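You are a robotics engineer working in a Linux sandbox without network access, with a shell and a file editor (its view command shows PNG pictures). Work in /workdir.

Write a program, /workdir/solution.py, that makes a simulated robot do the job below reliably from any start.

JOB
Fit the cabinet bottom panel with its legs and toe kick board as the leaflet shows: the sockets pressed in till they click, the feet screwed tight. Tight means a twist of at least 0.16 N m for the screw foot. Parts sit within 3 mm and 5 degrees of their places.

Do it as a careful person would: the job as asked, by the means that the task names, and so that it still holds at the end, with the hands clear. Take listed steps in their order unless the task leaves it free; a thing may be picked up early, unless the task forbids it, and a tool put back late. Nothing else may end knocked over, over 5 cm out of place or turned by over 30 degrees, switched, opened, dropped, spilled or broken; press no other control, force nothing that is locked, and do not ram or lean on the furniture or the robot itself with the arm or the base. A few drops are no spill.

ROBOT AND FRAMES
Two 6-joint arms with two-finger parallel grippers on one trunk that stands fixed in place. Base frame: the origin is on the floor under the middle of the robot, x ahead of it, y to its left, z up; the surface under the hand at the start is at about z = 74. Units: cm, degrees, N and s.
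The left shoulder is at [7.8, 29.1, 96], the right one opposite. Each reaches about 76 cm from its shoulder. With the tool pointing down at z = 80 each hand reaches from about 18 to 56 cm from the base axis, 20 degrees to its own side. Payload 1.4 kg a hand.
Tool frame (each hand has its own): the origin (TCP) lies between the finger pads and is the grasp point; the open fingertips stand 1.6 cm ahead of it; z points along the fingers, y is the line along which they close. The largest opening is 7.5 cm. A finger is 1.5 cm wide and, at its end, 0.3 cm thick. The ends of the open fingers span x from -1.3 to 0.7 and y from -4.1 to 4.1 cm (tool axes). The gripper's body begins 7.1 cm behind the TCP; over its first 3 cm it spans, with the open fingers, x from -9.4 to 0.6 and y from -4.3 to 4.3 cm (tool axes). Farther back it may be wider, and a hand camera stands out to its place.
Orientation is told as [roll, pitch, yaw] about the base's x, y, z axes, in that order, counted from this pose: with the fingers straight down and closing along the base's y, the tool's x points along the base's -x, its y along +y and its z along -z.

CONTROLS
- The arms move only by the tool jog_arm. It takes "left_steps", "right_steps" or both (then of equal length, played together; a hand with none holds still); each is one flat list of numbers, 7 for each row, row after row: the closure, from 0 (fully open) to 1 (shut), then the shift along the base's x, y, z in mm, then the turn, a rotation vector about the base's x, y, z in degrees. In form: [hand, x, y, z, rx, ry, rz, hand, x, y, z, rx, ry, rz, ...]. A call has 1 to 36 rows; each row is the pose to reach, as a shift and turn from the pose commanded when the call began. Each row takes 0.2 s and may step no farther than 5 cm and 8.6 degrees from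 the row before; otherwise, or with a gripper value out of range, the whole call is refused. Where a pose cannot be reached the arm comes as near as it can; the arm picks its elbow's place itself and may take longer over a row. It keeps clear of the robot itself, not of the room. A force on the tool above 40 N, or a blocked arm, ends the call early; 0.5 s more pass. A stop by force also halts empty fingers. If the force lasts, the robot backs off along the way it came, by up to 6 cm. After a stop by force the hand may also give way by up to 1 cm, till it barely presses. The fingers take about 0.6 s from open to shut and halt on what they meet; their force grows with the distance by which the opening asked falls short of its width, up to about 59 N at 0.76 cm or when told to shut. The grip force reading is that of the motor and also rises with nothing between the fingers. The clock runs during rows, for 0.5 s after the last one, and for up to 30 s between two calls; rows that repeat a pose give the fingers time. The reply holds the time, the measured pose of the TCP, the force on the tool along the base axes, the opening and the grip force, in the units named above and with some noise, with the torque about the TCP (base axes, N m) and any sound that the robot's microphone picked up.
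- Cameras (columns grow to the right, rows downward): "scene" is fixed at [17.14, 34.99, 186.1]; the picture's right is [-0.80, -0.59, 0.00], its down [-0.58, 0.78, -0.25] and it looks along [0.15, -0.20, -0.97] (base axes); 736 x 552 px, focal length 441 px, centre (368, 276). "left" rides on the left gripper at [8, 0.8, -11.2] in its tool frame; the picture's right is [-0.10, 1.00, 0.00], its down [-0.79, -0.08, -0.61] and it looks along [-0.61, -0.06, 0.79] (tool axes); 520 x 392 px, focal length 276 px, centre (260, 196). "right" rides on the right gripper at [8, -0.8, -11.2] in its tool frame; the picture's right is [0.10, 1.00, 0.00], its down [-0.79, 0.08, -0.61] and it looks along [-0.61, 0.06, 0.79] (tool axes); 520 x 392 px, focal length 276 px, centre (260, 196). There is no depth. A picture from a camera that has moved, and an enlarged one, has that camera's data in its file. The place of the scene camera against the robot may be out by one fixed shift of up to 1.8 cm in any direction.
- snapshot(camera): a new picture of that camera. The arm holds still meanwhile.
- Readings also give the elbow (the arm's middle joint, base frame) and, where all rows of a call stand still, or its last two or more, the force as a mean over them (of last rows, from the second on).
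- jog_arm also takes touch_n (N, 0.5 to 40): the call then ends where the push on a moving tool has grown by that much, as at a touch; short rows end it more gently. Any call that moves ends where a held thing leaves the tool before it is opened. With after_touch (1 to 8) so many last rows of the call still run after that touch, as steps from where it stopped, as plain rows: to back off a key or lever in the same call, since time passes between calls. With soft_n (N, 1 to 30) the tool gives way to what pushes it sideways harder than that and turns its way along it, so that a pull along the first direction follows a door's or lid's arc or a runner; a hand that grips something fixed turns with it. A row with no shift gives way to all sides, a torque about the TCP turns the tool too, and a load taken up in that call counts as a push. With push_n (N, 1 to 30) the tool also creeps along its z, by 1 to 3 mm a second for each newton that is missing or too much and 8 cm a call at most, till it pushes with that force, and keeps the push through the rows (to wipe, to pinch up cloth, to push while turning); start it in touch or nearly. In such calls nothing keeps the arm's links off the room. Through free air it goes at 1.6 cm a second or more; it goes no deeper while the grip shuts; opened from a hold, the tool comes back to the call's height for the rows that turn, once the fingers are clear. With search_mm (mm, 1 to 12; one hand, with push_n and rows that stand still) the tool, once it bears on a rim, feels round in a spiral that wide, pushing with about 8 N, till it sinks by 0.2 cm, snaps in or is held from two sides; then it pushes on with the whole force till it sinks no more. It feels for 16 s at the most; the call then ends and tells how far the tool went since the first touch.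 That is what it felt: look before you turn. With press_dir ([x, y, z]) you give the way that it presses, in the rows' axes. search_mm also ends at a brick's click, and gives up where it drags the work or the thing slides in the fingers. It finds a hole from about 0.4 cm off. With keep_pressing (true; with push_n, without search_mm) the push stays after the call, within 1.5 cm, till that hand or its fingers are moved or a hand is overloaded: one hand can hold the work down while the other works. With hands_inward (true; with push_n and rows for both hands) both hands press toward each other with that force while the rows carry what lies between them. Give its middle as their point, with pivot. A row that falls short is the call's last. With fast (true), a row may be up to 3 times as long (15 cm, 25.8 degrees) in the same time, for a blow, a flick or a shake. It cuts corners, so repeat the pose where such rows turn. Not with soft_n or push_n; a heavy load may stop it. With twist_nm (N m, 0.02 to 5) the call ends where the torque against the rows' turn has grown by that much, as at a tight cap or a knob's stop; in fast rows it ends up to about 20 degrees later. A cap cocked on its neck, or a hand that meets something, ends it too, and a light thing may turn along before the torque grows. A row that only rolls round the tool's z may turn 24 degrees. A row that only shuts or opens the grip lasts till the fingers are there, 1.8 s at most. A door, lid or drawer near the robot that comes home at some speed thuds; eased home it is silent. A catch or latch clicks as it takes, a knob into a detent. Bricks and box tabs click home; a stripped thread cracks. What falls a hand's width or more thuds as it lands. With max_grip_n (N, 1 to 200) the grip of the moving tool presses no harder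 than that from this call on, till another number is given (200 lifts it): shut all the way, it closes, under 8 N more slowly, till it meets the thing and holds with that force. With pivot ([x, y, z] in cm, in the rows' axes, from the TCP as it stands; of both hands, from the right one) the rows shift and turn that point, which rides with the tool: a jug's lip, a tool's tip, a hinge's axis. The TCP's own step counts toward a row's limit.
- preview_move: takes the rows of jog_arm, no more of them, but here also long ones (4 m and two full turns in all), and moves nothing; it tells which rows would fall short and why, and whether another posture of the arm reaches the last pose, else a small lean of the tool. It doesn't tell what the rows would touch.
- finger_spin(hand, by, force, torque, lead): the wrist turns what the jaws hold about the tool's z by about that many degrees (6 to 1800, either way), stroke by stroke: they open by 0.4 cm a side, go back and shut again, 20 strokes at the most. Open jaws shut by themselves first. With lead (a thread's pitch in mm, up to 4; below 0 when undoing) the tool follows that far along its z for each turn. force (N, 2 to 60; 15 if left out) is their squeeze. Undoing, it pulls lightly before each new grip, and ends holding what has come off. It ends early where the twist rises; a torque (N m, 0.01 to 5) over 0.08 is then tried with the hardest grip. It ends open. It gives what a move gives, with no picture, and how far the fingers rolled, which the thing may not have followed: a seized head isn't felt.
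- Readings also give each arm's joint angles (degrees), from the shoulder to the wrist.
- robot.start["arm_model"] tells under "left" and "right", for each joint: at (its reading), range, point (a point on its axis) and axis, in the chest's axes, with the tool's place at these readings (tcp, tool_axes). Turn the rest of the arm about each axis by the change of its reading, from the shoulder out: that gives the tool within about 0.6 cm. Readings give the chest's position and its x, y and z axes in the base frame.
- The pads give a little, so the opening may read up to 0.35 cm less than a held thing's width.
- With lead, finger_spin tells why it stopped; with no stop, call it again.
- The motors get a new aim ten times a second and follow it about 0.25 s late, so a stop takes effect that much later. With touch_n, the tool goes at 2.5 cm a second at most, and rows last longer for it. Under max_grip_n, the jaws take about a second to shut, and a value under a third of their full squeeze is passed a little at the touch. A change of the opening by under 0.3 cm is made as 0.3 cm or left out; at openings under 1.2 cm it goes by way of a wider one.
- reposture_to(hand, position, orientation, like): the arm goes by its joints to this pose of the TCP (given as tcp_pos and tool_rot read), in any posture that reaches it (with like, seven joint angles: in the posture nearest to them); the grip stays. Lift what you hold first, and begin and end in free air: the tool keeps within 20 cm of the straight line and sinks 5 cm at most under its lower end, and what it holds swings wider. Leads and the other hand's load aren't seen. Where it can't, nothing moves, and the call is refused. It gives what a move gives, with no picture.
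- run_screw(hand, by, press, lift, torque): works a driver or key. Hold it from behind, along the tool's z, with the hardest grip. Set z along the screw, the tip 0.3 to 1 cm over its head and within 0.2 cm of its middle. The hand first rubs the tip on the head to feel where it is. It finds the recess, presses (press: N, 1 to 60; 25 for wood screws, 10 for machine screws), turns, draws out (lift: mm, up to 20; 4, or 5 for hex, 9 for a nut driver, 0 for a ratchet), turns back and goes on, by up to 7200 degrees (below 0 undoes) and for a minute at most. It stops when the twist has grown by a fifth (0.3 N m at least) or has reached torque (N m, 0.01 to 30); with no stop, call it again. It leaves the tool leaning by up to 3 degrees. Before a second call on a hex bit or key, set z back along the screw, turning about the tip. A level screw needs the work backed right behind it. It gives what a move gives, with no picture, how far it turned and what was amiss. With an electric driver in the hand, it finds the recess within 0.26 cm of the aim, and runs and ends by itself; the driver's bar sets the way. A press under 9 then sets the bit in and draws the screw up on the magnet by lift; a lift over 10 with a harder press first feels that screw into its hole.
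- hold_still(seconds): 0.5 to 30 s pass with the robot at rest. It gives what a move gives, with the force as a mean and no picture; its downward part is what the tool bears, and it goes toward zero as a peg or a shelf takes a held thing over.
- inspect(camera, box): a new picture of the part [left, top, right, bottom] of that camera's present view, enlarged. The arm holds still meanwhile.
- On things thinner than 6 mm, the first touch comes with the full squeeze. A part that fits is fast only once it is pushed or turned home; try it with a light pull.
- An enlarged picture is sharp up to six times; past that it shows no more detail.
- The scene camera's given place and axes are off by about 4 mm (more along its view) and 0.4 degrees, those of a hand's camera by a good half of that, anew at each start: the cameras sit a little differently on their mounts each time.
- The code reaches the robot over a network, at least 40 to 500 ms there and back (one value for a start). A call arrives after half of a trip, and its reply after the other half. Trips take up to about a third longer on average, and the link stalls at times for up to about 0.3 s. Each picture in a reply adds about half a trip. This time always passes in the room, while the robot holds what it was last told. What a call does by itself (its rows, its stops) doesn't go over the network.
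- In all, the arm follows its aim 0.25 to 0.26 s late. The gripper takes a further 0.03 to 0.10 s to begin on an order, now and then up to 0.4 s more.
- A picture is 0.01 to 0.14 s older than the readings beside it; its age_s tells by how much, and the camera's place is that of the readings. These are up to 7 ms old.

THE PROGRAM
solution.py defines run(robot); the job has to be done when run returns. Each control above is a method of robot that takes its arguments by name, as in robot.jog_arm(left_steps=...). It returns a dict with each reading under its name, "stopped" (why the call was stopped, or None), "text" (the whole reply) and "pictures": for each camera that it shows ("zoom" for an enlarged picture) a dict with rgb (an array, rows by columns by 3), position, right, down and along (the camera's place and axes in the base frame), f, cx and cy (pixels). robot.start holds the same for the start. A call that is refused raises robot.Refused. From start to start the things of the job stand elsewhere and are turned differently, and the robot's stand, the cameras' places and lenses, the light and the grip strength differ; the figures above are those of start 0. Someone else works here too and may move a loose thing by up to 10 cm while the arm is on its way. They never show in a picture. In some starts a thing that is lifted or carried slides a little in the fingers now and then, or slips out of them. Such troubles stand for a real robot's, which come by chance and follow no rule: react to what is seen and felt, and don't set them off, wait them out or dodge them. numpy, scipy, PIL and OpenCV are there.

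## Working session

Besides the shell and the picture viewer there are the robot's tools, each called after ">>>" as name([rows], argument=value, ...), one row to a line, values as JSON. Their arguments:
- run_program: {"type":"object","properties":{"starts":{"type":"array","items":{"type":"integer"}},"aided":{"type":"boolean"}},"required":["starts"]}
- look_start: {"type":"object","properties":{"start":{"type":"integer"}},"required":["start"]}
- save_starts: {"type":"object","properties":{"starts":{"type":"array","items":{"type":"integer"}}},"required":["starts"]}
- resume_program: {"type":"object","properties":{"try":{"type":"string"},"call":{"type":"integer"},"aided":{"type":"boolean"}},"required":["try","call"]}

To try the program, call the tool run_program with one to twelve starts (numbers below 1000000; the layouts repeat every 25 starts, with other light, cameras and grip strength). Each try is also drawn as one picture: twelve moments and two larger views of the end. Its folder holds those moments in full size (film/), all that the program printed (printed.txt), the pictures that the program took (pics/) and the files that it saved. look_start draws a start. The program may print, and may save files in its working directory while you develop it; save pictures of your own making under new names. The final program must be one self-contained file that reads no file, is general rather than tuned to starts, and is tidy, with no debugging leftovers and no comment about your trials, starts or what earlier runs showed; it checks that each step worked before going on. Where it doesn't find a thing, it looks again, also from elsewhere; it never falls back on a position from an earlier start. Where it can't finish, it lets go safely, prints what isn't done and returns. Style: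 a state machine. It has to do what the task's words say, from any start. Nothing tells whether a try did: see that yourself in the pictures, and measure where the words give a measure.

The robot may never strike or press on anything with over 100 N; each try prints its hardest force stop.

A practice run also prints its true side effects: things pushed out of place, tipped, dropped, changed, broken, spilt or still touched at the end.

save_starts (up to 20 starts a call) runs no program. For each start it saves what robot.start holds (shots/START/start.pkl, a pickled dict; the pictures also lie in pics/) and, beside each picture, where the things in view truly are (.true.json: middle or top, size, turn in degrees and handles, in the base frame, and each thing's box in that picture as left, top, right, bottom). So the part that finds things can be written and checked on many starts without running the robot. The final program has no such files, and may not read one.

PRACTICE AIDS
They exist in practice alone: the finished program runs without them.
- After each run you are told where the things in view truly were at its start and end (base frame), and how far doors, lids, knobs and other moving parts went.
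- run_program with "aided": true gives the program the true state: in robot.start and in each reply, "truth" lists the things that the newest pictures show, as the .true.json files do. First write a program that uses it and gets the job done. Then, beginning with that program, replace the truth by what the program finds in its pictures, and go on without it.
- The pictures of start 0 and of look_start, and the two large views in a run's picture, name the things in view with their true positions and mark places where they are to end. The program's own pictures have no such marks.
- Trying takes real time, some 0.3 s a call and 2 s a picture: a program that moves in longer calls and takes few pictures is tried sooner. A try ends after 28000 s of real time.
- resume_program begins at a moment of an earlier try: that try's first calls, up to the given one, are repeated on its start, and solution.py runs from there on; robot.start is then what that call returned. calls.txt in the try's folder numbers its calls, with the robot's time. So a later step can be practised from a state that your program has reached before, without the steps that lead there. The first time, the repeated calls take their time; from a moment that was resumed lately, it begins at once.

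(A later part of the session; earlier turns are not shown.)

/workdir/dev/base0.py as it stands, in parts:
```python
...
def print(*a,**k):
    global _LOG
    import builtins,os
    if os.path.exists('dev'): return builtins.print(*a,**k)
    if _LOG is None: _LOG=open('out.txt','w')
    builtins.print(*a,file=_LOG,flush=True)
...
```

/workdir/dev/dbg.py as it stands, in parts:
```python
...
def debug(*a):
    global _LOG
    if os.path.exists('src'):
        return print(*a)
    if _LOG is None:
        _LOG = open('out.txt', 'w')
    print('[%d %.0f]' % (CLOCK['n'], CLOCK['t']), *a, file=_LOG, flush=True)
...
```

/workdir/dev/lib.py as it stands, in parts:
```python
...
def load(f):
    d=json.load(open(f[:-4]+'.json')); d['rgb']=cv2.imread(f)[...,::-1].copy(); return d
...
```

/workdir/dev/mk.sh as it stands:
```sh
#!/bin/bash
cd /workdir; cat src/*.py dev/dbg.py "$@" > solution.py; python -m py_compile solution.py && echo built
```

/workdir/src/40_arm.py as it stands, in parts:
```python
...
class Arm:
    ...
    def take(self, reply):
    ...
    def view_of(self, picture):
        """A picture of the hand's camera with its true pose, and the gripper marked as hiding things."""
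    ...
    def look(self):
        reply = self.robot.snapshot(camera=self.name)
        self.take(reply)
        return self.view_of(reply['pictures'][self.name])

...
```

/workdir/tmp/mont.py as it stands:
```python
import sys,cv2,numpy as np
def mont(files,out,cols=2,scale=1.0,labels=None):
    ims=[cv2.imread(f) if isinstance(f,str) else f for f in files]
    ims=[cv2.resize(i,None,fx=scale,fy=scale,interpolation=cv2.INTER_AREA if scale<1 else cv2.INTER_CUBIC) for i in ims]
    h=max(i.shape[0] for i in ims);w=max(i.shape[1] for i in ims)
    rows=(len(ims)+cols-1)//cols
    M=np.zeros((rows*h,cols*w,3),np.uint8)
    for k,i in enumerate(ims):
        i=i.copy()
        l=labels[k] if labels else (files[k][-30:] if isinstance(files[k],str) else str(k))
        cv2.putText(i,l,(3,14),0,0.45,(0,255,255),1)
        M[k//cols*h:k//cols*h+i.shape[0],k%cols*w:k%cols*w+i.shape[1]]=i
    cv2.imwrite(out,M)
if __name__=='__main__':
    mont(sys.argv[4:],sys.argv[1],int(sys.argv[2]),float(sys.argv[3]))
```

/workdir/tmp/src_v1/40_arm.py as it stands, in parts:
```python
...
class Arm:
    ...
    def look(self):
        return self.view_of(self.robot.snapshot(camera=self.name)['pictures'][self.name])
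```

>>> run_program(starts=[35,36,37,38,39,42,44,50,52,53,56,57], aided=true)

```text
start 35: the program crashed; ended at 8 s after 7 calls; force stops 0; side effects: none; picture: runs/018_start35/film.png
truly, at the start (base frame, cm): plinth leg middle [41.8, -42.7, 77.8], turned -9.0 degrees; plinth leg middle [69.6, -23.7, 77.8], turned 1.0 degrees; plinth leg middle [61.5, 6.4, 77.8], turned 38.0 degrees; plinth leg middle [61.0, -1.4, 77.8], turned 155.0 degrees; kick clip middle [40.2, 54.4, 74.8], turned 154.0 degrees; kick clip middle [30.0, 36.1, 74.8], turned 169.0 degrees; toe kick board middle [51.7, -30.1, 79.4], turned 0.0 degrees; leg socket middle [42.1, 30.4, 75.8], turned 175.0 degrees; screw foot middle [62.4, -11.8, 75.6], turned 85.0 degrees; leg socket middle [50.8, 32.5, 76.6], turned -95.0 degrees; screw foot middle [28.1, 6.6, 75.6], turned 5.0 degrees; leg socket middle [59.5, 40.4, 76.6], turned -95.0 degrees; screw foot middle [39.8, -11.9, 75.8], turned -85.0 degrees; leg socket middle [55.2, 54.1, 75.8], turned 5.0 degrees; screw foot middle [40.5, -19.9, 75.8], turned -85.0 degrees; leg holder middle [44.0, -15.5, 74.9], turned -85.0 degrees
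truly, at the end (base frame, cm): plinth leg middle [41.8, -42.7, 77.8], turned -9.0 degrees; plinth leg middle [69.6, -23.7, 77.8], turned 1.0 degrees; plinth leg middle [61.5, 6.4, 77.8], turned 38.0 degrees; plinth leg middle [61.0, -1.4, 77.8], turned 155.0 degrees; kick clip middle [30.0, 36.1, 74.8], turned 169.0 degrees; toe kick board middle [51.7, -30.1, 79.4], turned 0.0 degrees; leg socket middle [42.1, 30.4, 75.8], turned 175.0 degrees; screw foot middle [62.4, -11.8, 75.6], turned 85.0 degrees; leg socket middle [50.8, 32.5, 76.6], turned -95.0 degrees; screw foot middle [28.1, 6.6, 75.6], turned 5.0 degrees; leg socket middle [59.5, 40.4, 76.6], turned -95.0 degrees; screw foot middle [39.8, -11.9, 75.8], turned -85.0 degrees; leg socket middle [55.2, 54.1, 75.8], turned 5.0 degrees; screw foot middle [40.5, -19.9, 75.8], turned -85.0 degrees; cabinet bottom panel middle [44.9, 10.0, 74.9], turned -90.0 degrees; socket holder middle [55.1, 36.4, 74.9], turned -95.0 degrees
Traceback (most recent call last):
  File "solution.py", line 1061, in run
    calibrate(a,panel,obs,[])
    ~~~~~~~~~^^^^^^^^^^^^^^^^
  File "solution.py", line 990, in calibrate
    view, tool = arm.look(), arm.tool
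                 ~~~~~~~~^^
  File "solution.py", line 658, in look
    self.take(reply)
    ~~~~~~~~~^^^^^^^
  File "solution.py", line 531, in take
    axes = Rotation.from_euler('xyz', reply[self.name + '_tool_rot'], degrees=True).as_matrix() @ FINGERS_DOWN
                                      ~~~~~^^^^^^^^^^^^^^^^^^^^^^^^^
KeyError: 'left_tool_rot'

start 36: the program crashed; ended at 10 s after 7 calls; force stops 0; side effects: none; picture: runs/018_start36/film.png
truly, at the start (base frame, cm): plinth leg middle [23.4, 15.3, 77.8], turned 44.0 degrees; plinth leg middle [32.5, -27.6, 77.8], turned 160.0 degrees; plinth leg middle [60.5, 3.6, 77.8], turned 18.0 degrees; plinth leg middle [59.3, -7.1, 77.8], turned 149.0 degrees; kick clip middle [30.1, 60.0, 74.8], turned 67.0 degrees; kick clip middle [43.2, 62.5, 74.8], turned -85.0 degrees; toe kick board middle [44.1, -21.0, 79.4], turned -2.0 degrees; leg socket middle [30.4, 48.4, 75.8], turned -106.0 degrees; screw foot middle [20.4, -2.0, 75.6], turned -121.0 degrees; leg socket middle [40.9, 41.6, 76.6], turned -87.0 degrees; screw foot middle [23.3, -11.6, 75.6], turned 17.0 degrees; leg socket middle [31.8, 40.0, 75.8], turned 18.0 degrees; screw foot middle [36.1, -2.2, 75.8], turned -90.0 degrees; leg socket middle [67.1, 40.0, 75.8], turned 161.0 degrees; screw foot middle [36.1, -10.2, 75.8], turned -90.0 degrees; leg holder middle [40.0, -6.2, 74.9], turned -90.0 degrees
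truly, at the end (base frame, cm): plinth leg middle [23.4, 15.3, 77.8], turned 44.0 degrees; plinth leg middle [32.5, -27.6, 77.8], turned 160.0 degrees; plinth leg middle [60.5, 3.6, 77.8], turned 18.0 degrees; plinth leg middle [59.3, -7.1, 77.8], turned 149.0 degrees; kick clip middle [30.1, 60.0, 74.8], turned 67.0 degrees; kick clip middle [43.2, 62.5, 74.8], turned -85.0 degrees; toe kick board middle [44.1, -21.0, 79.4], turned -2.0 degrees; leg socket middle [30.4, 48.4, 75.8], turned -106.0 degrees; screw foot middle [20.4, -2.0, 75.6], turned -121.0 degrees; leg socket middle [40.9, 41.6, 76.6], turned -87.0 degrees; screw foot middle [23.3, -11.6, 75.6], turned 17.0 degrees; leg socket middle [31.8, 40.0, 75.8], turned 18.0 degrees; screw foot middle [36.1, -2.2, 75.8], turned -90.0 degrees; leg socket middle [67.1, 40.0, 75.8], turned 161.0 degrees; screw foot middle [36.1, -10.2, 75.8], turned -90.0 degrees; cabinet bottom panel middle [39.9, 20.0, 74.9], turned -90.0 degrees
Traceback (most recent call last):
  File "solution.py", line 1061, in run
    calibrate(a,panel,obs,[])
    ~~~~~~~~~^^^^^^^^^^^^^^^^
  File "solution.py", line 990, in calibrate
    view, tool = arm.look(), arm.tool
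                 ~~~~~~~~^^
  File "solution.py", line 658, in look
    self.take(reply)
    ~~~~~~~~~^^^^^^^
  File "solution.py", line 531, in take
    axes = Rotation.from_euler('xyz', reply[self.name + '_tool_rot'], degrees=True).as_matrix() @ FINGERS_DOWN
                                      ~~~~~^^^^^^^^^^^^^^^^^^^^^^^^^
KeyError: 'left_tool_rot'

start 37: the program crashed; ended at 9 s after 8 calls; force stops 0; side effects: none; picture: runs/018_start37/film.png
truly, at the start (base frame, cm): plinth leg middle [37.7, -30.7, 77.8], turned 177.0 degrees; plinth leg middle [61.1, 9.4, 77.8], turned -14.0 degrees; plinth leg middle [62.6, 3.9, 77.8], turned 18.0 degrees; plinth leg middle [44.5, -15.8, 75.5], turned 106.0 degrees; kick clip middle [37.2, 59.7, 74.8], turned -173.0 degrees; kick clip middle [61.6, 29.7, 74.8], turned 116.0 degrees; toe kick board middle [45.0, -20.5, 79.4], turned 0.0 degrees; leg socket middle [47.0, 51.3, 76.6], turned -90.0 degrees; screw foot middle [28.8, 0.4, 75.6], turned 20.0 degrees; leg socket middle [66.0, 58.3, 75.8], turned 131.0 degrees; screw foot middle [33.3, -10.2, 75.8], turned -90.0 degrees; leg socket middle [38.8, 42.8, 75.8], turned 6.0 degrees; screw foot middle [41.1, -2.2, 75.8], turned -90.0 degrees; leg socket middle [55.0, 42.7, 76.6], turned -90.0 degrees; screw foot middle [64.2, -11.6, 75.6], turned -62.0 degrees; leg holder middle [45.0, -6.2, 74.9], turned -90.0 degrees
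truly, at the end (base frame, cm): plinth leg middle [37.7, -30.7, 77.8], turned 177.0 degrees; plinth leg middle [61.1, 9.4, 77.8], turned -14.0 degrees; plinth leg middle [62.6, 3.9, 77.8], turned 18.0 degrees; plinth leg middle [44.5, -15.8, 75.5], turned 106.0 degrees; kick clip middle [37.2, 59.7, 74.8], turned -173.0 degrees; kick clip middle [61.6, 29.7, 74.8], turned 116.0 degrees; toe kick board middle [45.0, -20.5, 79.4], turned 0.0 degrees; leg socket middle [47.0, 51.3, 76.6], turned -90.0 degrees; screw foot middle [28.8, 0.4, 75.6], turned 20.0 degrees; leg socket middle [66.0, 58.3, 75.8], turned 131.0 degrees; screw foot middle [33.3, -10.2, 75.8], turned -90.0 degrees; leg socket middle [38.8, 42.8, 75.8], turned 6.0 degrees; screw foot middle [41.1, -2.2, 75.8], turned -90.0 degrees; leg socket middle [55.0, 42.7, 76.6], turned -90.0 degrees; screw foot middle [64.2, -11.6, 75.6], turned -62.0 degrees; cabinet bottom panel middle [44.9, 20.0, 74.9], turned -90.0 degrees
Traceback (most recent call last):
  File "solution.py", line 1061, in run
    calibrate(a,panel,obs,[])
    ~~~~~~~~~^^^^^^^^^^^^^^^^
  File "solution.py", line 990, in calibrate
    view, tool = arm.look(), arm.tool
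                 ~~~~~~~~^^
  File "solution.py", line 658, in look
    self.take(reply)
    ~~~~~~~~~^^^^^^^
  File "solution.py", line 531, in take
    axes = Rotation.from_euler('xyz', reply[self.name + '_tool_rot'], degrees=True).as_matrix() @ FINGERS_DOWN
                                      ~~~~~^^^^^^^^^^^^^^^^^^^^^^^^^
KeyError: 'left_tool_rot'

start 38: the program crashed; ended at 8 s after 7 calls; force stops 0; side effects: none; picture: runs/018_start38/film.png
truly, at the start (base frame, cm): plinth leg middle [27.6, 14.2, 77.8], turned 150.0 degrees; plinth leg middle [64.1, 4.9, 77.8], turned 55.0 degrees; plinth leg middle [63.1, 26.9, 77.8], turned -152.0 degrees; plinth leg middle [62.5, 11.3, 77.8], turned -123.0 degrees; kick clip middle [35.4, 61.0, 74.8], turned 92.0 degrees; kick clip middle [37.0, 50.4, 74.8], turned 105.0 degrees; toe kick board middle [48.3, -16.6, 79.4], turned 17.0 degrees; leg socket middle [68.2, 56.0, 75.8], turned 56.0 degrees; screw foot middle [33.3, 2.8, 75.8], turned -90.0 degrees; leg socket middle [62.5, 41.2, 75.8], turned -97.0 degrees; screw foot middle [28.3, -8.4, 75.6], turned 130.0 degrees; leg socket middle [55.0, 56.3, 76.6], turned -90.0 degrees; screw foot middle [48.9, -5.1, 75.8], turned 159.0 degrees; leg socket middle [25.8, 62.0, 75.8], turned 124.0 degrees; screw foot middle [41.1, -5.2, 75.8], turned -90.0 degrees; socket holder middle [51.0, 52.0, 74.9], turned -90.0 degrees
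truly, at the end (base frame, cm): plinth leg middle [27.6, 14.2, 77.8], turned 150.0 degrees; plinth leg middle [64.1, 4.9, 77.8], turned 55.0 degrees; plinth leg middle [63.1, 26.9, 77.8], turned -152.0 degrees; plinth leg middle [62.5, 11.3, 77.8], turned -123.0 degrees; kick clip middle [35.4, 61.0, 74.8], turned 92.0 degrees; kick clip middle [37.0, 50.4, 74.8], turned 105.0 degrees; toe kick board middle [48.3, -16.6, 79.4], turned 17.0 degrees; leg socket middle [68.2, 56.0, 75.8], turned 56.0 degrees; screw foot middle [33.3, 2.8, 75.8], turned -90.0 degrees; leg socket middle [62.5, 41.2, 75.8], turned -97.0 degrees; screw foot middle [28.3, -8.4, 75.6], turned 130.0 degrees; leg socket middle [55.0, 56.3, 76.6], turned -90.0 degrees; screw foot middle [48.9, -5.1, 75.8], turned 159.0 degrees; leg socket middle [25.8, 62.0, 75.8], turned 124.0 degrees; screw foot middle [41.1, -5.2, 75.8], turned -90.0 degrees; cabinet bottom panel middle [44.9, 25.0, 74.9], turned -90.0 degrees
Traceback (most recent call last):
  File "solution.py", line 1061, in run
    calibrate(a,panel,obs,[])
    ~~~~~~~~~^^^^^^^^^^^^^^^^
  File "solution.py", line 990, in calibrate
    view, tool = arm.look(), arm.tool
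                 ~~~~~~~~^^
  File "solution.py", line 658, in look
    self.take(reply)
    ~~~~~~~~~^^^^^^^
  File "solution.py", line 531, in take
    axes = Rotation.from_euler('xyz', reply[self.name + '_tool_rot'], degrees=True).as_matrix() @ FINGERS_DOWN
                                      ~~~~~^^^^^^^^^^^^^^^^^^^^^^^^^
KeyError: 'left_tool_rot'

start 39: the program crashed; ended at 8 s after 7 calls; force stops 0; side effects: none; picture: runs/018_start39/film.png
truly, at the start (base frame, cm): plinth leg middle [24.3, 21.6, 77.8], turned 101.0 degrees; plinth leg middle [59.0, -12.3, 77.8], turned 135.0 degrees; plinth leg middle [57.4, 12.5, 77.8], turned 74.0 degrees; plinth leg middle [54.0, -15.6, 75.5], turned -101.0 degrees; kick clip middle [29.9, 55.0, 74.8], turned -22.0 degrees; kick clip middle [39.7, 63.0, 74.8], turned 163.0 degrees; toe kick board middle [48.9, -21.8, 79.4], turned 1.0 degrees; leg socket middle [57.6, 33.9, 75.8], turned -16.0 degrees; screw foot middle [21.8, -0.5, 75.6], turned 44.0 degrees; leg socket middle [29.0, 41.0, 75.8], turned -41.0 degrees; screw foot middle [28.3, -10.2, 75.8], turned -90.0 degrees; leg socket middle [67.8, 47.8, 75.8], turned 10.0 degrees; screw foot middle [36.1, -2.2, 75.8], turned -90.0 degrees; leg socket middle [50.0, 42.7, 76.6], turned -90.0 degrees; screw foot middle [36.1, -10.2, 75.8], turned -90.0 degrees; socket holder middle [46.0, 47.0, 74.9], turned -90.0 degrees
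truly, at the end (base frame, cm): plinth leg middle [24.3, 21.6, 77.8], turned 101.0 degrees; plinth leg middle [59.0, -12.3, 77.8], turned 135.0 degrees; plinth leg middle [57.4, 12.5, 77.8], turned 74.0 degrees; plinth leg middle [54.0, -15.6, 75.5], turned -101.0 degrees; kick clip middle [29.9, 55.0, 74.8], turned -22.0 degrees; kick clip middle [39.7, 63.0, 74.8], turned 163.0 degrees; toe kick board middle [48.9, -21.8, 79.4], turned 1.0 degrees; leg socket middle [57.6, 33.9, 75.8], turned -16.0 degrees; screw foot middle [21.8, -0.5, 75.6], turned 44.0 degrees; leg socket middle [29.0, 41.0, 75.8], turned -41.0 degrees; screw foot middle [28.3, -10.2, 75.8], turned -90.0 degrees; leg socket middle [67.8, 47.8, 75.8], turned 10.0 degrees; screw foot middle [36.1, -2.2, 75.8], turned -90.0 degrees; leg socket middle [50.0, 42.7, 76.6], turned -90.0 degrees; screw foot middle [36.1, -10.2, 75.8], turned -90.0 degrees; cabinet bottom panel middle [39.9, 20.0, 74.9], turned -90.0 degrees
Traceback (most recent call last):
  File "solution.py", line 1061, in run
    calibrate(a,panel,obs,[])
    ~~~~~~~~~^^^^^^^^^^^^^^^^
  File "solution.py", line 990, in calibrate
    view, tool = arm.look(), arm.tool
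                 ~~~~~~~~^^
  File "solution.py", line 658, in look
    self.take(reply)
    ~~~~~~~~~^^^^^^^
  File "solution.py", line 531, in take
    axes = Rotation.from_euler('xyz', reply[self.name + '_tool_rot'], degrees=True).as_matrix() @ FINGERS_DOWN
                                      ~~~~~^^^^^^^^^^^^^^^^^^^^^^^^^
KeyError: 'left_tool_rot'

start 42: the program crashed; ended at 11 s after 8 calls; force stops 0; side effects: none; picture: runs/018_start42/film.png
truly, at the start (base frame, cm): plinth leg middle [56.9, 13.2, 77.8], turned 76.0 degrees; plinth leg middle [21.0, -24.3, 77.8], turned 119.0 degrees; plinth leg middle [51.0, -12.2, 78.0], turned -90.0 degrees; plinth leg middle [61.9, -10.8, 77.8], turned -95.0 degrees; kick clip middle [30.7, 38.1, 74.8], turned -91.0 degrees; kick clip middle [31.6, 31.0, 74.8], turned 55.0 degrees; toe kick board middle [42.6, -31.1, 79.4], turned -9.0 degrees; leg socket middle [33.2, 53.8, 75.8], turned -179.0 degrees; screw foot middle [23.6, 6.5, 75.6], turned 112.0 degrees; leg socket middle [22.8, 38.5, 75.8], turned -88.0 degrees; screw foot middle [23.0, -9.9, 75.6], turned -93.0 degrees; leg socket middle [59.9, 27.0, 75.8], turned -59.0 degrees; screw foot middle [55.5, -22.0, 75.7], turned 77.0 degrees; leg socket middle [50.3, 54.2, 75.8], turned -177.0 degrees; screw foot middle [36.1, -20.2, 75.8], turned -90.0 degrees; leg holder middle [40.0, -16.2, 74.9], turned -90.0 degrees
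truly, at the end (base frame, cm): plinth leg middle [56.9, 13.2, 77.8], turned 76.0 degrees; plinth leg middle [21.0, -24.3, 77.8], turned 119.0 degrees; plinth leg middle [51.0, -12.2, 78.0], turned -90.0 degrees; plinth leg middle [61.9, -10.8, 77.8], turned -95.0 degrees; kick clip middle [30.7, 38.1, 74.8], turned -91.0 degrees; kick clip middle [31.6, 31.0, 74.8], turned 55.0 degrees; toe kick board middle [42.6, -31.1, 79.4], turned -9.0 degrees; leg socket middle [33.2, 53.8, 75.8], turned -179.0 degrees; screw foot middle [23.6, 6.5, 75.6], turned 112.0 degrees; leg socket middle [22.8, 38.5, 75.8], turned -88.0 degrees; screw foot middle [23.0, -9.9, 75.6], turned -93.0 degrees; leg socket middle [59.9, 27.0, 75.8], turned -59.0 degrees; screw foot middle [55.5, -22.0, 75.7], turned 77.0 degrees; leg socket middle [50.3, 54.2, 75.8], turned -177.0 degrees; screw foot middle [36.1, -20.2, 75.8], turned -90.0 degrees; cabinet bottom panel middle [39.9, 10.0, 74.9], turned -90.0 degrees
Traceback (most recent call last):
  File "solution.py", line 1061, in run
    calibrate(a,panel,obs,[])
    ~~~~~~~~~^^^^^^^^^^^^^^^^
  File "solution.py", line 990, in calibrate
    view, tool = arm.look(), arm.tool
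                 ~~~~~~~~^^
  File "solution.py", line 658, in look
    self.take(reply)
    ~~~~~~~~~^^^^^^^
  File "solution.py", line 531, in take
    axes = Rotation.from_euler('xyz', reply[self.name + '_tool_rot'], degrees=True).as_matrix() @ FINGERS_DOWN
                                      ~~~~~^^^^^^^^^^^^^^^^^^^^^^^^^
KeyError: 'left_tool_rot'

start 44: the program crashed; ended at 9 s after 7 calls; force stops 0; side effects: none; picture: runs/018_start44/film.png
truly, at the start (base frame, cm): plinth leg middle [61.3, 22.3, 77.8], turned 115.0 degrees; plinth leg middle [22.2, 13.1, 77.8], turned -134.0 degrees; plinth leg middle [58.7, 32.9, 77.8], turned 94.0 degrees; plinth leg middle [62.4, 14.9, 77.8], turned 175.0 degrees; kick clip middle [27.8, 64.4, 74.8], turned -10.0 degrees; kick clip middle [33.0, 51.7, 74.8], turned -45.0 degrees; toe kick board middle [38.0, -23.8, 78.8], turned -179.0 degrees; leg socket middle [39.2, 70.6, 75.8], turned -66.0 degrees; screw foot middle [67.3, 4.3, 75.6], turned 160.0 degrees; leg socket middle [42.2, 50.9, 76.6], turned -90.0 degrees; screw foot middle [23.4, -3.4, 75.6], turned -78.0 degrees; leg socket middle [60.2, 59.8, 75.8], turned 93.0 degrees; screw foot middle [52.5, -14.3, 75.6], turned -112.0 degrees; leg socket middle [55.2, 72.6, 75.8], turned 142.0 degrees; screw foot middle [36.1, -0.2, 75.8], turned -90.0 degrees; leg holder middle [40.0, 3.8, 74.9], turned -90.0 degrees
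truly, at the end (base frame, cm): plinth leg middle [61.3, 22.3, 77.8], turned 115.0 degrees; plinth leg middle [22.2, 13.1, 77.8], turned -134.0 degrees; plinth leg middle [58.7, 32.9, 77.8], turned 94.0 degrees; plinth leg middle [62.4, 14.9, 77.8], turned 175.0 degrees; kick clip middle [27.8, 64.4, 74.8], turned -10.0 degrees; kick clip middle [33.0, 51.7, 74.8], turned -45.0 degrees; toe kick board middle [38.0, -23.8, 78.8], turned -179.0 degrees; leg socket middle [39.2, 70.6, 75.8], turned -66.0 degrees; screw foot middle [67.3, 4.3, 75.6], turned 160.0 degrees; leg socket middle [42.2, 50.9, 76.6], turned -90.0 degrees; screw foot middle [23.4, -3.4, 75.6], turned -78.0 degrees; leg socket middle [60.2, 59.8, 75.8], turned 93.0 degrees; screw foot middle [52.5, -14.3, 75.6], turned -112.0 degrees; leg socket middle [55.2, 72.6, 75.8], turned 142.0 degrees; screw foot middle [36.1, -0.2, 75.8], turned -90.0 degrees; cabinet bottom panel middle [39.9, 30.0, 74.9], turned -90.0 degrees
Traceback (most recent call last):
  File "solution.py", line 1061, in run
    calibrate(a,panel,obs,[])
    ~~~~~~~~~^^^^^^^^^^^^^^^^
  File "solution.py", line 990, in calibrate
    view, tool = arm.look(), arm.tool
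                 ~~~~~~~~^^
  File "solution.py", line 658, in look
    self.take(reply)
    ~~~~~~~~~^^^^^^^
  File "solution.py", line 531, in take
    axes = Rotation.from_euler('xyz', reply[self.name + '_tool_rot'], degrees=True).as_matrix() @ FINGERS_DOWN
                                      ~~~~~^^^^^^^^^^^^^^^^^^^^^^^^^
KeyError: 'left_tool_rot'

start 50: the program crashed; ended at 10 s after 8 calls; force stops 0; side effects: none; picture: runs/018_start50/film.png
truly, at the start (base frame, cm): plinth leg middle [61.2, -25.3, 75.5], turned -103.0 degrees; plinth leg middle [44.9, -41.0, 77.8], turned -90.0 degrees; plinth leg middle [49.2, -25.9, 77.8], turned 164.0 degrees; plinth leg middle [58.3, -17.6, 77.8], turned -141.0 degrees; kick clip middle [25.0, 14.7, 74.8], turned 0.0 degrees; kick clip middle [29.9, 39.4, 74.8], turned 22.0 degrees; toe kick board middle [41.9, -31.5, 79.4], turned 2.0 degrees; leg socket middle [61.0, 40.8, 75.8], turned 59.0 degrees; screw foot middle [22.8, -8.8, 75.6], turned 156.0 degrees; leg socket middle [39.6, 54.9, 75.8], turned -149.0 degrees; screw foot middle [23.4, -17.0, 75.6], turned 172.0 degrees; leg socket middle [60.1, 50.1, 75.8], turned -74.0 degrees; screw foot middle [57.4, 13.9, 75.6], turned 21.0 degrees; leg socket middle [50.0, 32.7, 76.6], turned -90.0 degrees; screw foot middle [36.1, -20.2, 75.8], turned -90.0 degrees; cabinet bottom panel middle [39.9, 10.0, 74.9], turned -90.0 degrees
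truly, at the end (base frame, cm): plinth leg middle [61.2, -25.3, 75.5], turned -103.0 degrees; plinth leg middle [44.9, -41.0, 77.8], turned -90.0 degrees; plinth leg middle [49.2, -25.9, 77.8], turned 164.0 degrees; plinth leg middle [58.3, -17.6, 77.8], turned -141.0 degrees; kick clip middle [25.0, 14.7, 74.8], turned 0.0 degrees; kick clip middle [29.9, 39.4, 74.8], turned 22.0 degrees; toe kick board middle [41.9, -31.5, 79.4], turned 2.0 degrees; leg socket middle [61.0, 40.8, 75.8], turned 59.0 degrees; screw foot middle [22.8, -8.8, 75.6], turned 156.0 degrees; leg socket middle [39.6, 54.9, 75.8], turned -149.0 degrees; screw foot middle [23.4, -17.0, 75.6], turned 172.0 degrees; leg socket middle [60.1, 50.1, 75.8], turned -74.0 degrees; screw foot middle [57.4, 13.9, 75.6], turned 21.0 degrees; leg socket middle [50.0, 32.7, 76.6], turned -90.0 degrees; screw foot middle [36.1, -20.2, 75.8], turned -90.0 degrees; cabinet bottom panel middle [39.9, 10.0, 74.9], turned -90.0 degrees
Traceback (most recent call last):
  File "solution.py", line 1061, in run
    calibrate(a,panel,obs,[])
    ~~~~~~~~~^^^^^^^^^^^^^^^^
  File "solution.py", line 990, in calibrate
    view, tool = arm.look(), arm.tool
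                 ~~~~~~~~^^
  File "solution.py", line 658, in look
    self.take(reply)
    ~~~~~~~~~^^^^^^^
  File "solution.py", line 531, in take
    axes = Rotation.from_euler('xyz', reply[self.name + '_tool_rot'], degrees=True).as_matrix() @ FINGERS_DOWN
                                      ~~~~~^^^^^^^^^^^^^^^^^^^^^^^^^
KeyError: 'left_tool_rot'

start 52: the program crashed; ended at 11 s after 8 calls; force stops 0; side effects: none; picture: runs/018_start52/film.png
truly, at the start (base frame, cm): plinth leg middle [66.1, 8.5, 77.8], turned -127.0 degrees; plinth leg middle [67.1, -2.1, 77.8], turned -43.0 degrees; plinth leg middle [68.2, -18.0, 77.8], turned 53.0 degrees; plinth leg middle [70.0, -25.9, 75.5], turned -95.0 degrees; kick clip middle [40.4, 53.8, 74.8], turned -107.0 degrees; kick clip middle [38.0, 40.4, 74.8], turned 179.0 degrees; toe kick board middle [55.5, -30.6, 79.4], turned 2.0 degrees; leg socket middle [52.3, 39.3, 76.6], turned -86.0 degrees; screw foot middle [33.1, -4.7, 75.6], turned -110.0 degrees; leg socket middle [52.8, 30.7, 76.6], turned -86.0 degrees; screw foot middle [37.0, -21.0, 75.8], turned -94.0 degrees; leg socket middle [36.7, 31.2, 75.8], turned 84.0 degrees; screw foot middle [33.4, -13.3, 75.7], turned -114.0 degrees; leg socket middle [59.3, 50.1, 75.8], turned -12.0 degrees; screw foot middle [44.8, -21.5, 75.8], turned -94.0 degrees; cabinet bottom panel middle [49.9, 10.0, 74.9], turned -90.0 degrees
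truly, at the end (base frame, cm): plinth leg middle [66.1, 8.5, 77.8], turned -127.0 degrees; plinth leg middle [67.1, -2.1, 77.8], turned -43.0 degrees; plinth leg middle [68.2, -18.0, 77.8], turned 53.0 degrees; plinth leg middle [70.0, -25.9, 75.5], turned -95.0 degrees; kick clip middle [40.4, 53.8, 74.8], turned -107.0 degrees; kick clip middle [38.0, 40.4, 74.8], turned 179.0 degrees; toe kick board middle [55.5, -30.6, 79.4], turned 2.0 degrees; leg socket middle [52.3, 39.3, 76.6], turned -86.0 degrees; screw foot middle [33.1, -4.7, 75.6], turned -110.0 degrees; leg socket middle [52.8, 30.7, 76.6], turned -86.0 degrees; screw foot middle [37.0, -21.0, 75.8], turned -94.0 degrees; leg socket middle [36.7, 31.2, 75.8], turned 84.0 degrees; screw foot middle [33.4, -13.3, 75.7], turned -114.0 degrees; leg socket middle [59.3, 50.1, 75.8], turned -12.0 degrees; screw foot middle [44.8, -21.5, 75.8], turned -94.0 degrees; socket holder middle [56.5, 35.2, 74.9], turned -86.0 degrees
Traceback (most recent call last):
  File "solution.py", line 1061, in run
    calibrate(a,panel,obs,[])
    ~~~~~~~~~^^^^^^^^^^^^^^^^
  File "solution.py", line 990, in calibrate
    view, tool = arm.look(), arm.tool
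                 ~~~~~~~~^^
  File "solution.py", line 658, in look
    self.take(reply)
    ~~~~~~~~~^^^^^^^
  File "solution.py", line 531, in take
    axes = Rotation.from_euler('xyz', reply[self.name + '_tool_rot'], degrees=True).as_matrix() @ FINGERS_DOWN
                                      ~~~~~^^^^^^^^^^^^^^^^^^^^^^^^^
KeyError: 'left_tool_rot'

start 53: the program crashed; ended at 8 s after 7 calls; force stops 0; side effects: none; picture: runs/018_start53/film.png
truly, at the start (base frame, cm): plinth leg middle [61.3, -6.7, 77.8], turned -5.0 degrees; plinth leg middle [27.2, -19.5, 77.8], turned 73.0 degrees; plinth leg middle [48.1, -32.6, 75.9], turned 42.0 degrees; plinth leg middle [62.2, -33.4, 75.5], turned 38.0 degrees; kick clip middle [36.5, 40.2, 74.8], turned -39.0 degrees; kick clip middle [34.3, 26.5, 74.8], turned 15.0 degrees; toe kick board middle [45.6, -47.2, 78.8], turned -14.0 degrees; leg socket middle [47.1, 36.1, 76.6], turned -88.0 degrees; screw foot middle [29.5, -5.7, 75.6], turned -96.0 degrees; leg socket middle [57.9, 45.3, 75.8], turned -100.0 degrees; screw foot middle [31.1, -33.1, 75.6], turned -154.0 degrees; leg socket middle [45.5, 47.9, 75.8], turned 100.0 degrees; screw foot middle [41.1, -17.2, 75.8], turned -90.0 degrees; leg socket middle [65.7, 39.0, 75.8], turned -70.0 degrees; screw foot middle [41.1, -25.2, 75.8], turned -90.0 degrees; leg holder middle [45.0, -21.2, 74.9], turned -90.0 degrees
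truly, at the end (base frame, cm): plinth leg middle [61.3, -6.7, 77.8], turned -5.0 degrees; plinth leg middle [27.2, -19.5, 77.8], turned 73.0 degrees; plinth leg middle [48.1, -32.6, 75.9], turned 42.0 degrees; plinth leg middle [62.2, -33.4, 75.5], turned 38.0 degrees; kick clip middle [36.5, 40.2, 74.8], turned -39.0 degrees; kick clip middle [34.3, 26.5, 74.8], turned 15.0 degrees; toe kick board middle [45.6, -47.2, 78.8], turned -14.0 degrees; leg socket middle [47.1, 36.1, 76.6], turned -88.0 degrees; screw foot middle [29.5, -5.7, 75.6], turned -96.0 degrees; leg socket middle [57.9, 45.3, 75.8], turned -100.0 degrees; screw foot middle [31.1, -33.1, 75.6], turned -154.0 degrees; leg socket middle [45.5, 47.9, 75.8], turned 100.0 degrees; screw foot middle [41.1, -17.2, 75.8], turned -90.0 degrees; leg socket middle [65.7, 39.0, 75.8], turned -70.0 degrees; screw foot middle [41.1, -25.2, 75.8], turned -90.0 degrees; cabinet bottom panel middle [44.9, 5.0, 74.9], turned -90.0 degrees
Traceback (most recent call last):
  File "solution.py", line 1061, in run
    calibrate(a,panel,obs,[])
    ~~~~~~~~~^^^^^^^^^^^^^^^^
  File "solution.py", line 990, in calibrate
    view, tool = arm.look(), arm.tool
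                 ~~~~~~~~^^
  File "solution.py", line 658, in look
    self.take(reply)
    ~~~~~~~~~^^^^^^^
  File "solution.py", line 531, in take
    axes = Rotation.from_euler('xyz', reply[self.name + '_tool_rot'], degrees=True).as_matrix() @ FINGERS_DOWN
                                      ~~~~~^^^^^^^^^^^^^^^^^^^^^^^^^
KeyError: 'left_tool_rot'

start 56: the program crashed; ended at 9 s after 7 calls; force stops 0; side effects: none; picture: runs/018_start56/film.png
truly, at the start (base frame, cm): plinth leg middle [66.0, 11.6, 77.8], turned -117.0 degrees; plinth leg middle [53.9, -15.2, 78.0], turned -90.0 degrees; plinth leg middle [68.7, 1.8, 77.8], turned -23.0 degrees; plinth leg middle [70.0, -11.1, 77.8], turned -80.0 degrees; kick clip middle [51.4, 56.6, 74.8], turned 87.0 degrees; kick clip middle [33.6, 25.1, 74.8], turned -143.0 degrees; toe kick board middle [53.5, -39.7, 78.8], turned -169.0 degrees; leg socket middle [75.5, 41.2, 75.8], turned -117.0 degrees; screw foot middle [38.3, -7.2, 75.8], turned -90.0 degrees; leg socket middle [51.6, 37.5, 76.6], turned -92.0 degrees; screw foot middle [32.6, -17.1, 75.6], turned -27.0 degrees; leg socket middle [36.0, 34.7, 75.8], turned -101.0 degrees; screw foot middle [46.1, -7.2, 75.8], turned -90.0 degrees; leg socket middle [42.2, 45.5, 75.8], turned 156.0 degrees; screw foot middle [64.5, -26.8, 75.6], turned -73.0 degrees; cabinet bottom panel middle [49.9, 15.0, 74.9], turned -90.0 degrees
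truly, at the end (base frame, cm): plinth leg middle [66.0, 11.6, 77.8], turned -117.0 degrees; plinth leg middle [53.9, -15.2, 78.0], turned -90.0 degrees; plinth leg middle [68.7, 1.8, 77.8], turned -23.0 degrees; plinth leg middle [70.0, -11.1, 77.8], turned -80.0 degrees; kick clip middle [51.4, 56.6, 74.8], turned 87.0 degrees; kick clip middle [33.6, 25.1, 74.8], turned -143.0 degrees; toe kick board middle [53.5, -39.7, 78.8], turned -169.0 degrees; leg socket middle [75.5, 41.2, 75.8], turned -117.0 degrees; screw foot middle [38.3, -7.2, 75.8], turned -90.0 degrees; leg socket middle [51.6, 37.5, 76.6], turned -92.0 degrees; screw foot middle [32.6, -17.1, 75.6], turned -27.0 degrees; leg socket middle [36.0, 34.7, 75.8], turned -101.0 degrees; screw foot middle [46.1, -7.2, 75.8], turned -90.0 degrees; leg socket middle [42.2, 45.5, 75.8], turned 156.0 degrees; screw foot middle [64.5, -26.8, 75.6], turned -73.0 degrees; cabinet bottom panel middle [49.9, 15.0, 74.9], turned -90.0 degrees
Traceback (most recent call last):
  File "solution.py", line 1061, in run
    calibrate(a,panel,obs,[])
    ~~~~~~~~~^^^^^^^^^^^^^^^^
  File "solution.py", line 990, in calibrate
    view, tool = arm.look(), arm.tool
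                 ~~~~~~~~^^
  File "solution.py", line 658, in look
    self.take(reply)
    ~~~~~~~~~^^^^^^^
  File "solution.py", line 531, in take
    axes = Rotation.from_euler('xyz', reply[self.name + '_tool_rot'], degrees=True).as_matrix() @ FINGERS_DOWN
                                      ~~~~~^^^^^^^^^^^^^^^^^^^^^^^^^
KeyError: 'left_tool_rot'

start 57: the program crashed; ended at 11 s after 8 calls; force stops 0; side effects: none; picture: runs/018_start57/film.png
truly, at the start (base frame, cm): plinth leg middle [39.6, -25.3, 75.5], turned 93.0 degrees; plinth leg middle [57.2, 8.3, 77.8], turned -27.0 degrees; plinth leg middle [59.4, -25.0, 75.5], turned 45.0 degrees; plinth leg middle [58.1, -4.7, 77.8], turned -142.0 degrees; kick clip middle [22.4, 41.8, 74.8], turned -1.0 degrees; kick clip middle [29.6, 33.8, 74.8], turned -170.0 degrees; toe kick board middle [38.9, -31.8, 79.4], turned 0.0 degrees; leg socket middle [43.0, 55.4, 75.8], turned 126.0 degrees; screw foot middle [24.3, -12.9, 75.7], turned -62.0 degrees; leg socket middle [64.0, 44.4, 75.8], turned -112.0 degrees; screw foot middle [41.9, -42.4, 75.6], turned -111.0 degrees; leg socket middle [58.4, 35.8, 75.8], turned -50.0 degrees; screw foot middle [36.1, -12.2, 75.8], turned -90.0 degrees; leg socket middle [23.7, 19.7, 75.8], turned -135.0 degrees; screw foot middle [36.1, -20.2, 75.8], turned -90.0 degrees; leg holder middle [40.0, -16.2, 74.9], turned -90.0 degrees
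truly, at the end (base frame, cm): plinth leg middle [39.6, -25.3, 75.5], turned 93.0 degrees; plinth leg middle [57.2, 8.3, 77.8], turned -27.0 degrees; plinth leg middle [59.4, -25.0, 75.5], turned 45.0 degrees; plinth leg middle [58.1, -4.7, 77.8], turned -142.0 degrees; kick clip middle [22.4, 41.8, 74.8], turned -1.0 degrees; kick clip middle [29.6, 33.8, 74.8], turned -170.0 degrees; toe kick board middle [38.9, -31.8, 79.4], turned 0.0 degrees; leg socket middle [43.0, 55.4, 75.8], turned 126.0 degrees; screw foot middle [24.3, -12.9, 75.7], turned -62.0 degrees; leg socket middle [64.0, 44.4, 75.8], turned -112.0 degrees; screw foot middle [41.9, -42.4, 75.6], turned -111.0 degrees; leg socket middle [58.4, 35.8, 75.8], turned -50.0 degrees; screw foot middle [36.1, -12.2, 75.8], turned -90.0 degrees; leg socket middle [23.7, 19.7, 75.8], turned -135.0 degrees; screw foot middle [36.1, -20.2, 75.8], turned -90.0 degrees; cabinet bottom panel middle [39.9, 10.0, 74.9], turned -90.0 degrees
Traceback (most recent call last):
  File "solution.py", line 1061, in run
    calibrate(a,panel,obs,[])
    ~~~~~~~~~^^^^^^^^^^^^^^^^
  File "solution.py", line 990, in calibrate
    view, tool = arm.look(), arm.tool
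                 ~~~~~~~~^^
  File "solution.py", line 658, in look
    self.take(reply)
    ~~~~~~~~~^^^^^^^
  File "solution.py", line 531, in take
    axes = Rotation.from_euler('xyz', reply[self.name + '_tool_rot'], degrees=True).as_matrix() @ FINGERS_DOWN
                                      ~~~~~^^^^^^^^^^^^^^^^^^^^^^^^^
KeyError: 'left_tool_rot'
```

```bash
cd /workdir && rm -rf runs/018_* && python - <<'E'
s=open('src/40_arm.py').read()
s=s.replace('''        reply = self.robot.snapshot(camera=self.name)
        self.take(reply)
        return self.view_of(reply['pictures'][self.name])''','''        return self.view_of(self.robot.snapshot(camera=self.name)['pictures'][self.name])''')
open('src/40_arm.py','w').write(s)
E
cat > dev/guard.py <<'E'
_run=run
def run(robot):
    import traceback
    try: _run(robot)
    except Exception: debug(traceback.format_exc()); print('EXC', traceback.format_exc()[-160:])
E
sh dev/mk.sh dev/x5.py dev/guard.py
```

```text
built
```

>>> run_program(starts=[53], aided=true)

```text
start 53: the program ran to its end; ended at 69 s after 59 calls; force stops 0; side effects: none; picture: runs/019_start53/film.png
truly, at the start (base frame, cm): plinth leg middle [61.3, -6.7, 77.8], turned -5.0 degrees; plinth leg middle [27.2, -19.5, 77.8], turned 73.0 degrees; plinth leg middle [48.1, -32.6, 75.9], turned 42.0 degrees; plinth leg middle [62.2, -33.4, 75.5], turned 38.0 degrees; kick clip middle [36.5, 40.2, 74.8], turned -39.0 degrees; kick clip middle [34.3, 26.5, 74.8], turned 15.0 degrees; toe kick board middle [45.6, -47.2, 78.8], turned -14.0 degrees; leg socket middle [47.1, 36.1, 76.6], turned -88.0 degrees; screw foot middle [29.5, -5.7, 75.6], turned -96.0 degrees; leg socket middle [57.9, 45.3, 75.8], turned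 -100.0 degrees; screw foot middle [31.1, -33.1, 75.6], turned -154.0 degrees; leg socket middle [45.5, 47.9, 75.8], turned 100.0 degrees; screw foot middle [41.1, -17.2, 75.8], turned -90.0 degrees; leg socket middle [65.7, 39.0, 75.8], turned -70.0 degrees; screw foot middle [41.1, -25.2, 75.8], turned -90.0 degrees; leg holder middle [45.0, -21.2, 74.9], turned -90.0 degrees
truly, at the end (base frame, cm): plinth leg middle [61.3, -6.7, 77.8], turned -5.0 degrees; plinth leg middle [27.2, -19.5, 77.8], turned 73.0 degrees; plinth leg middle [48.1, -32.6, 75.9], turned 42.0 degrees; plinth leg middle [62.2, -33.4, 75.5], turned 38.0 degrees; kick clip middle [36.5, 40.2, 74.8], turned -39.0 degrees; kick clip middle [34.3, 26.5, 74.8], turned 15.0 degrees; toe kick board middle [45.6, -47.2, 78.8], turned -14.0 degrees; leg socket middle [47.1, 36.1, 76.6], turned -88.0 degrees; screw foot middle [29.5, -5.7, 75.6], turned -96.0 degrees; leg socket middle [57.9, 45.3, 75.8], turned -100.0 degrees; screw foot middle [31.1, -33.1, 75.6], turned -154.0 degrees; leg socket middle [45.5, 47.9, 75.8], turned 100.0 degrees; screw foot middle [41.1, -17.2, 75.8], turned -90.0 degrees; leg socket middle [65.7, 39.0, 75.8], turned -70.0 degrees; screw foot middle [41.1, -25.2, 75.8], turned -90.0 degrees; board holder middle [45.0, -36.5, 75.2], turned 180.0 degrees
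```

```bash
cd /workdir; cut -c1-200 runs/019_start53/out.txt; cat > tmp/v2.py <<'E'
exec(open('dev/lib.py').read())
D=pickle.load(open(glob.glob(sys.argv[1]+'/s*_D.pkl')[0],'rb'))
ims=[v['rgb'][...,::-1] for v in D['sweep']]+[t[2]['rgb'][...,::-1] for t in D['tenon']]
ims=[cv2.resize(i,(520,392)) for i in ims]
cv2.imwrite('tmp/a.jpg',np.vstack([np.hstack(ims[i:i+4]) for i in (0,4,8)]))
E
python tmp/v2.py runs/019_start53
```

```text
[5 3] panel [44.78  5.75 75.8 ] -0.277834976285419
[7 8] cal left [ 11.95  33.29  75.58  68.97  65.06 -35.54] [-0.29 -1.5  -0.08 -1.33 -1.54 -5.09] 0.90 0.87 [ 0.21  0.05  0.19 -0.01 -0.08 -0.01]
[9 10] cal left [ 31.49  32.7   69.63  71.35  88.46 -15.42] [-0.32  0.07 -0.34 -0.01  1.03 -3.7 ] 0.88 0.95 [-0.01  0.04 -0.01 -0.04  0.01  0.09]
[11 12] cal left [ 51.31  33.67  74.8   67.81 114.43 -46.62] [-0.05  0.04 -0.09  0.59  1.92 -1.16] 0.86 0.92 [-0.04  0.07 -0.03  0.02  0.02  0.05]
[13 15] cal left [ 33.39   3.27 118.58  32.8   90.54  -2.45] [ 0.03  0.05 -0.03  0.2   0.29  0.14] 0.89 0.92 [-0.04  0.    0.    0.08 -0.09 -0.01]
[15 18] cal left [ 29.86   3.87 117.83  33.75  84.76  37.52] [ 0.13 -0.09  0.06 -0.3  -0.09  0.2 ] 0.94 0.92 [ 0.08 -0.02 -0.   -0.   -0.08 -0.04]
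[17 20] cal left [ 51.97  36.6   70.67  72.63 114.11  34.04] [-0.07 -0.1  -0.01  0.18  0.83  0.03] 0.95 0.95 [-0.01 -0.01  0.   -0.02 -0.08  0.01]
[17 20] errors [-0.12 -0.85  0.25  0.25  0.39  5.44  0.07  0.08  0.07  0.51  0.44  0.6   0.94  1.46 -0.4   0.35 -0.57 -0.04  0.01  0.01  0.01 -0.15  0.16 -0.08] [ 0.21  0.05  0.18 -0.03  0.12  0.04] [
 [ 0.8   2.09 -0.32 -0.35 -0.32  0.41]
 [-0.4  -0.79  0.52 -0.29  0.06 -2.09]
 [-0.14  2.02 -0.32 -0.08  0.52  0.3 ]
 [ 1.28  0.17  0.2  -1.89 -0.12  1.3 ]
 [-0.32 -1.38 -0.26  0.97  2.45 -0.17]]
[18 22] sweep -12 17 81 25.154612375361197 [ 42.01   0.92 113.71  69.   109.24  -8.83] [-0.08 -0.   -0.24  0.39 -0.15  0.  ]
[20 24] sweep 12 17 136 18.633437547160387 [ 24.26  40.66  61.45  70.62 113.14 -60.24] [-0.12  0.54 -0.88  0.55  0.04 -0.21]
[22 27] sweep 12 41 132 18.633437547159613 [ -4.58  32.18  62.7   72.33 110.95 -75.21] [ 0.02  0.42 -0.77  0.48 -0.21  0.12]
[24 29] sweep -12 41 117 18.63343754716037 [ -4.21  13.18 102.16  72.43 113.3  -25.8 ] [-0.07 -0.46  0.58 -0.24  0.04 -0.02]
[27 35] resync right True [ 0.18  0.76 -1.02  0.34 -0.09  0.17]
[29 36] cal right [ 26.19  40.82  63.47  66.89  66.06 -20.2 ] [ 0.64  0.55  0.43  2.58 -1.53 -0.83] 0.97 0.95 [ 0.07 -0.    0.02 -0.17 -0.08  0.1 ]
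[31 38] cal right [ 54.69  43.27  54.6   72.29 108.93 -37.26] [-0.58  0.65 -0.55  2.82 -0.05 -0.35] 0.97 0.98 [-0.05  0.07 -0.02 -0.11 -0.08 -0.02]
[33 41] cal right [ 40.5   13.79 106.73  30.24  86.18  -3.06] [-0.08 -0.57  0.12 -0.39  0.71 -0.39] 0.96 0.95 [ 0.03 -0.04 -0.02 -0.07 -0.07 -0.03]
[35 43] cal right [ 37.47  14.71 104.7   32.82  81.09  37.59] [-0.09 -0.14  0.07  0.07  0.27 -0.1 ] 0.98 0.98 [-0.01 -0.03  0.02 -0.03 -0.1   0.01]
[37 46] cal right [ 59.43  37.12  70.11  61.48 112.38  73.84] [-0.05  0.19  0.   -0.02  0.31 -0.07] 0.98 0.97 [ 0.1  -0.01  0.    0.02 -0.08  0.03]
[39 48] cal right [50.28 35.6  68.05 62.72 99.79 50.56] [ 0.07 -0.05  0.01  0.03  0.11 -0.09] 0.97 0.98 [ 0.04 -0.01  0.01  0.02 -0.08 -0.04]
[39 48] errors [-0.06 -0.08 -0.99  4.22  1.45 -1.09  0.07  0.05  0.06  0.44  0.61  0.6   1.29  0.55 -0.66 -0.36 -0.3   0.1   0.   -0.    0.01 -0.05  0.05 -0.01] [ 0.07 -0.01  0.01 -0.31 -0.14  0.06] [
 [-0.24  0.07 -0.31 -0.05 -0.15  1.54]
 [ 0.78 -1.36  0.35  0.39  0.04 -0.38]
 [ 0.01 -0.67 -0.29  0.71  0.23 -0.45]
 [-0.84  2.06  0.   -0.59  0.51 -0.25]
 [ 1.42 -0.71  0.45  0.52  0.49 -0.54]]
[40 50] sweep -12 17 135 18.801118553755916 [31.01 13.34 94.87 72.75 85.51 32.06] [-0.05 -0.34  0.11  0.19 -0.21 -0.1 ]
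[42 52] sweep 12 17 139 22.868663364806572 [ 5.62 26.62 71.72 64.9  66.77 71.82] [ 0.07 -0.36  0.7  -0.6  -0.09  0.58]
[44 54] sweep 12 41 146 22.868663364806586 [-24.59  28.56  68.75  72.    64.26  56.04] [-0.02  0.68 -0.84  0.71 -0.11 -0.36]
[46 57] sweep -12 41 105 18.801118553755934 [-16.05   4.52 105.26  72.01  87.03  15.05] [-0.02 -0.15  0.2  -0.15  0.21 -0.39]
[48 60] tenon 280 44.45836419438907 71.64704612430953 False 24.999999999975742 [20.29 44.49 72.55 33.98 86.38 49.31]
[51 63] tenon 227 53.30226476100467 62.40170036931413 False 24.99999999997575 [ -6.59   6.27 132.36  48.91  58.13 -72.59]
[54 66] tenon 390 78.26950212974269 149.4704406501538 False 24.999999999975753 [-14.43  16.82 114.99  31.35  66.61 -55.61]
[57 69] tenon 296 88.92315545256847 161.59950650491285 False 24.999999999975753 [ -7.16  29.88 101.54  15.71  74.78 -58.08]
```

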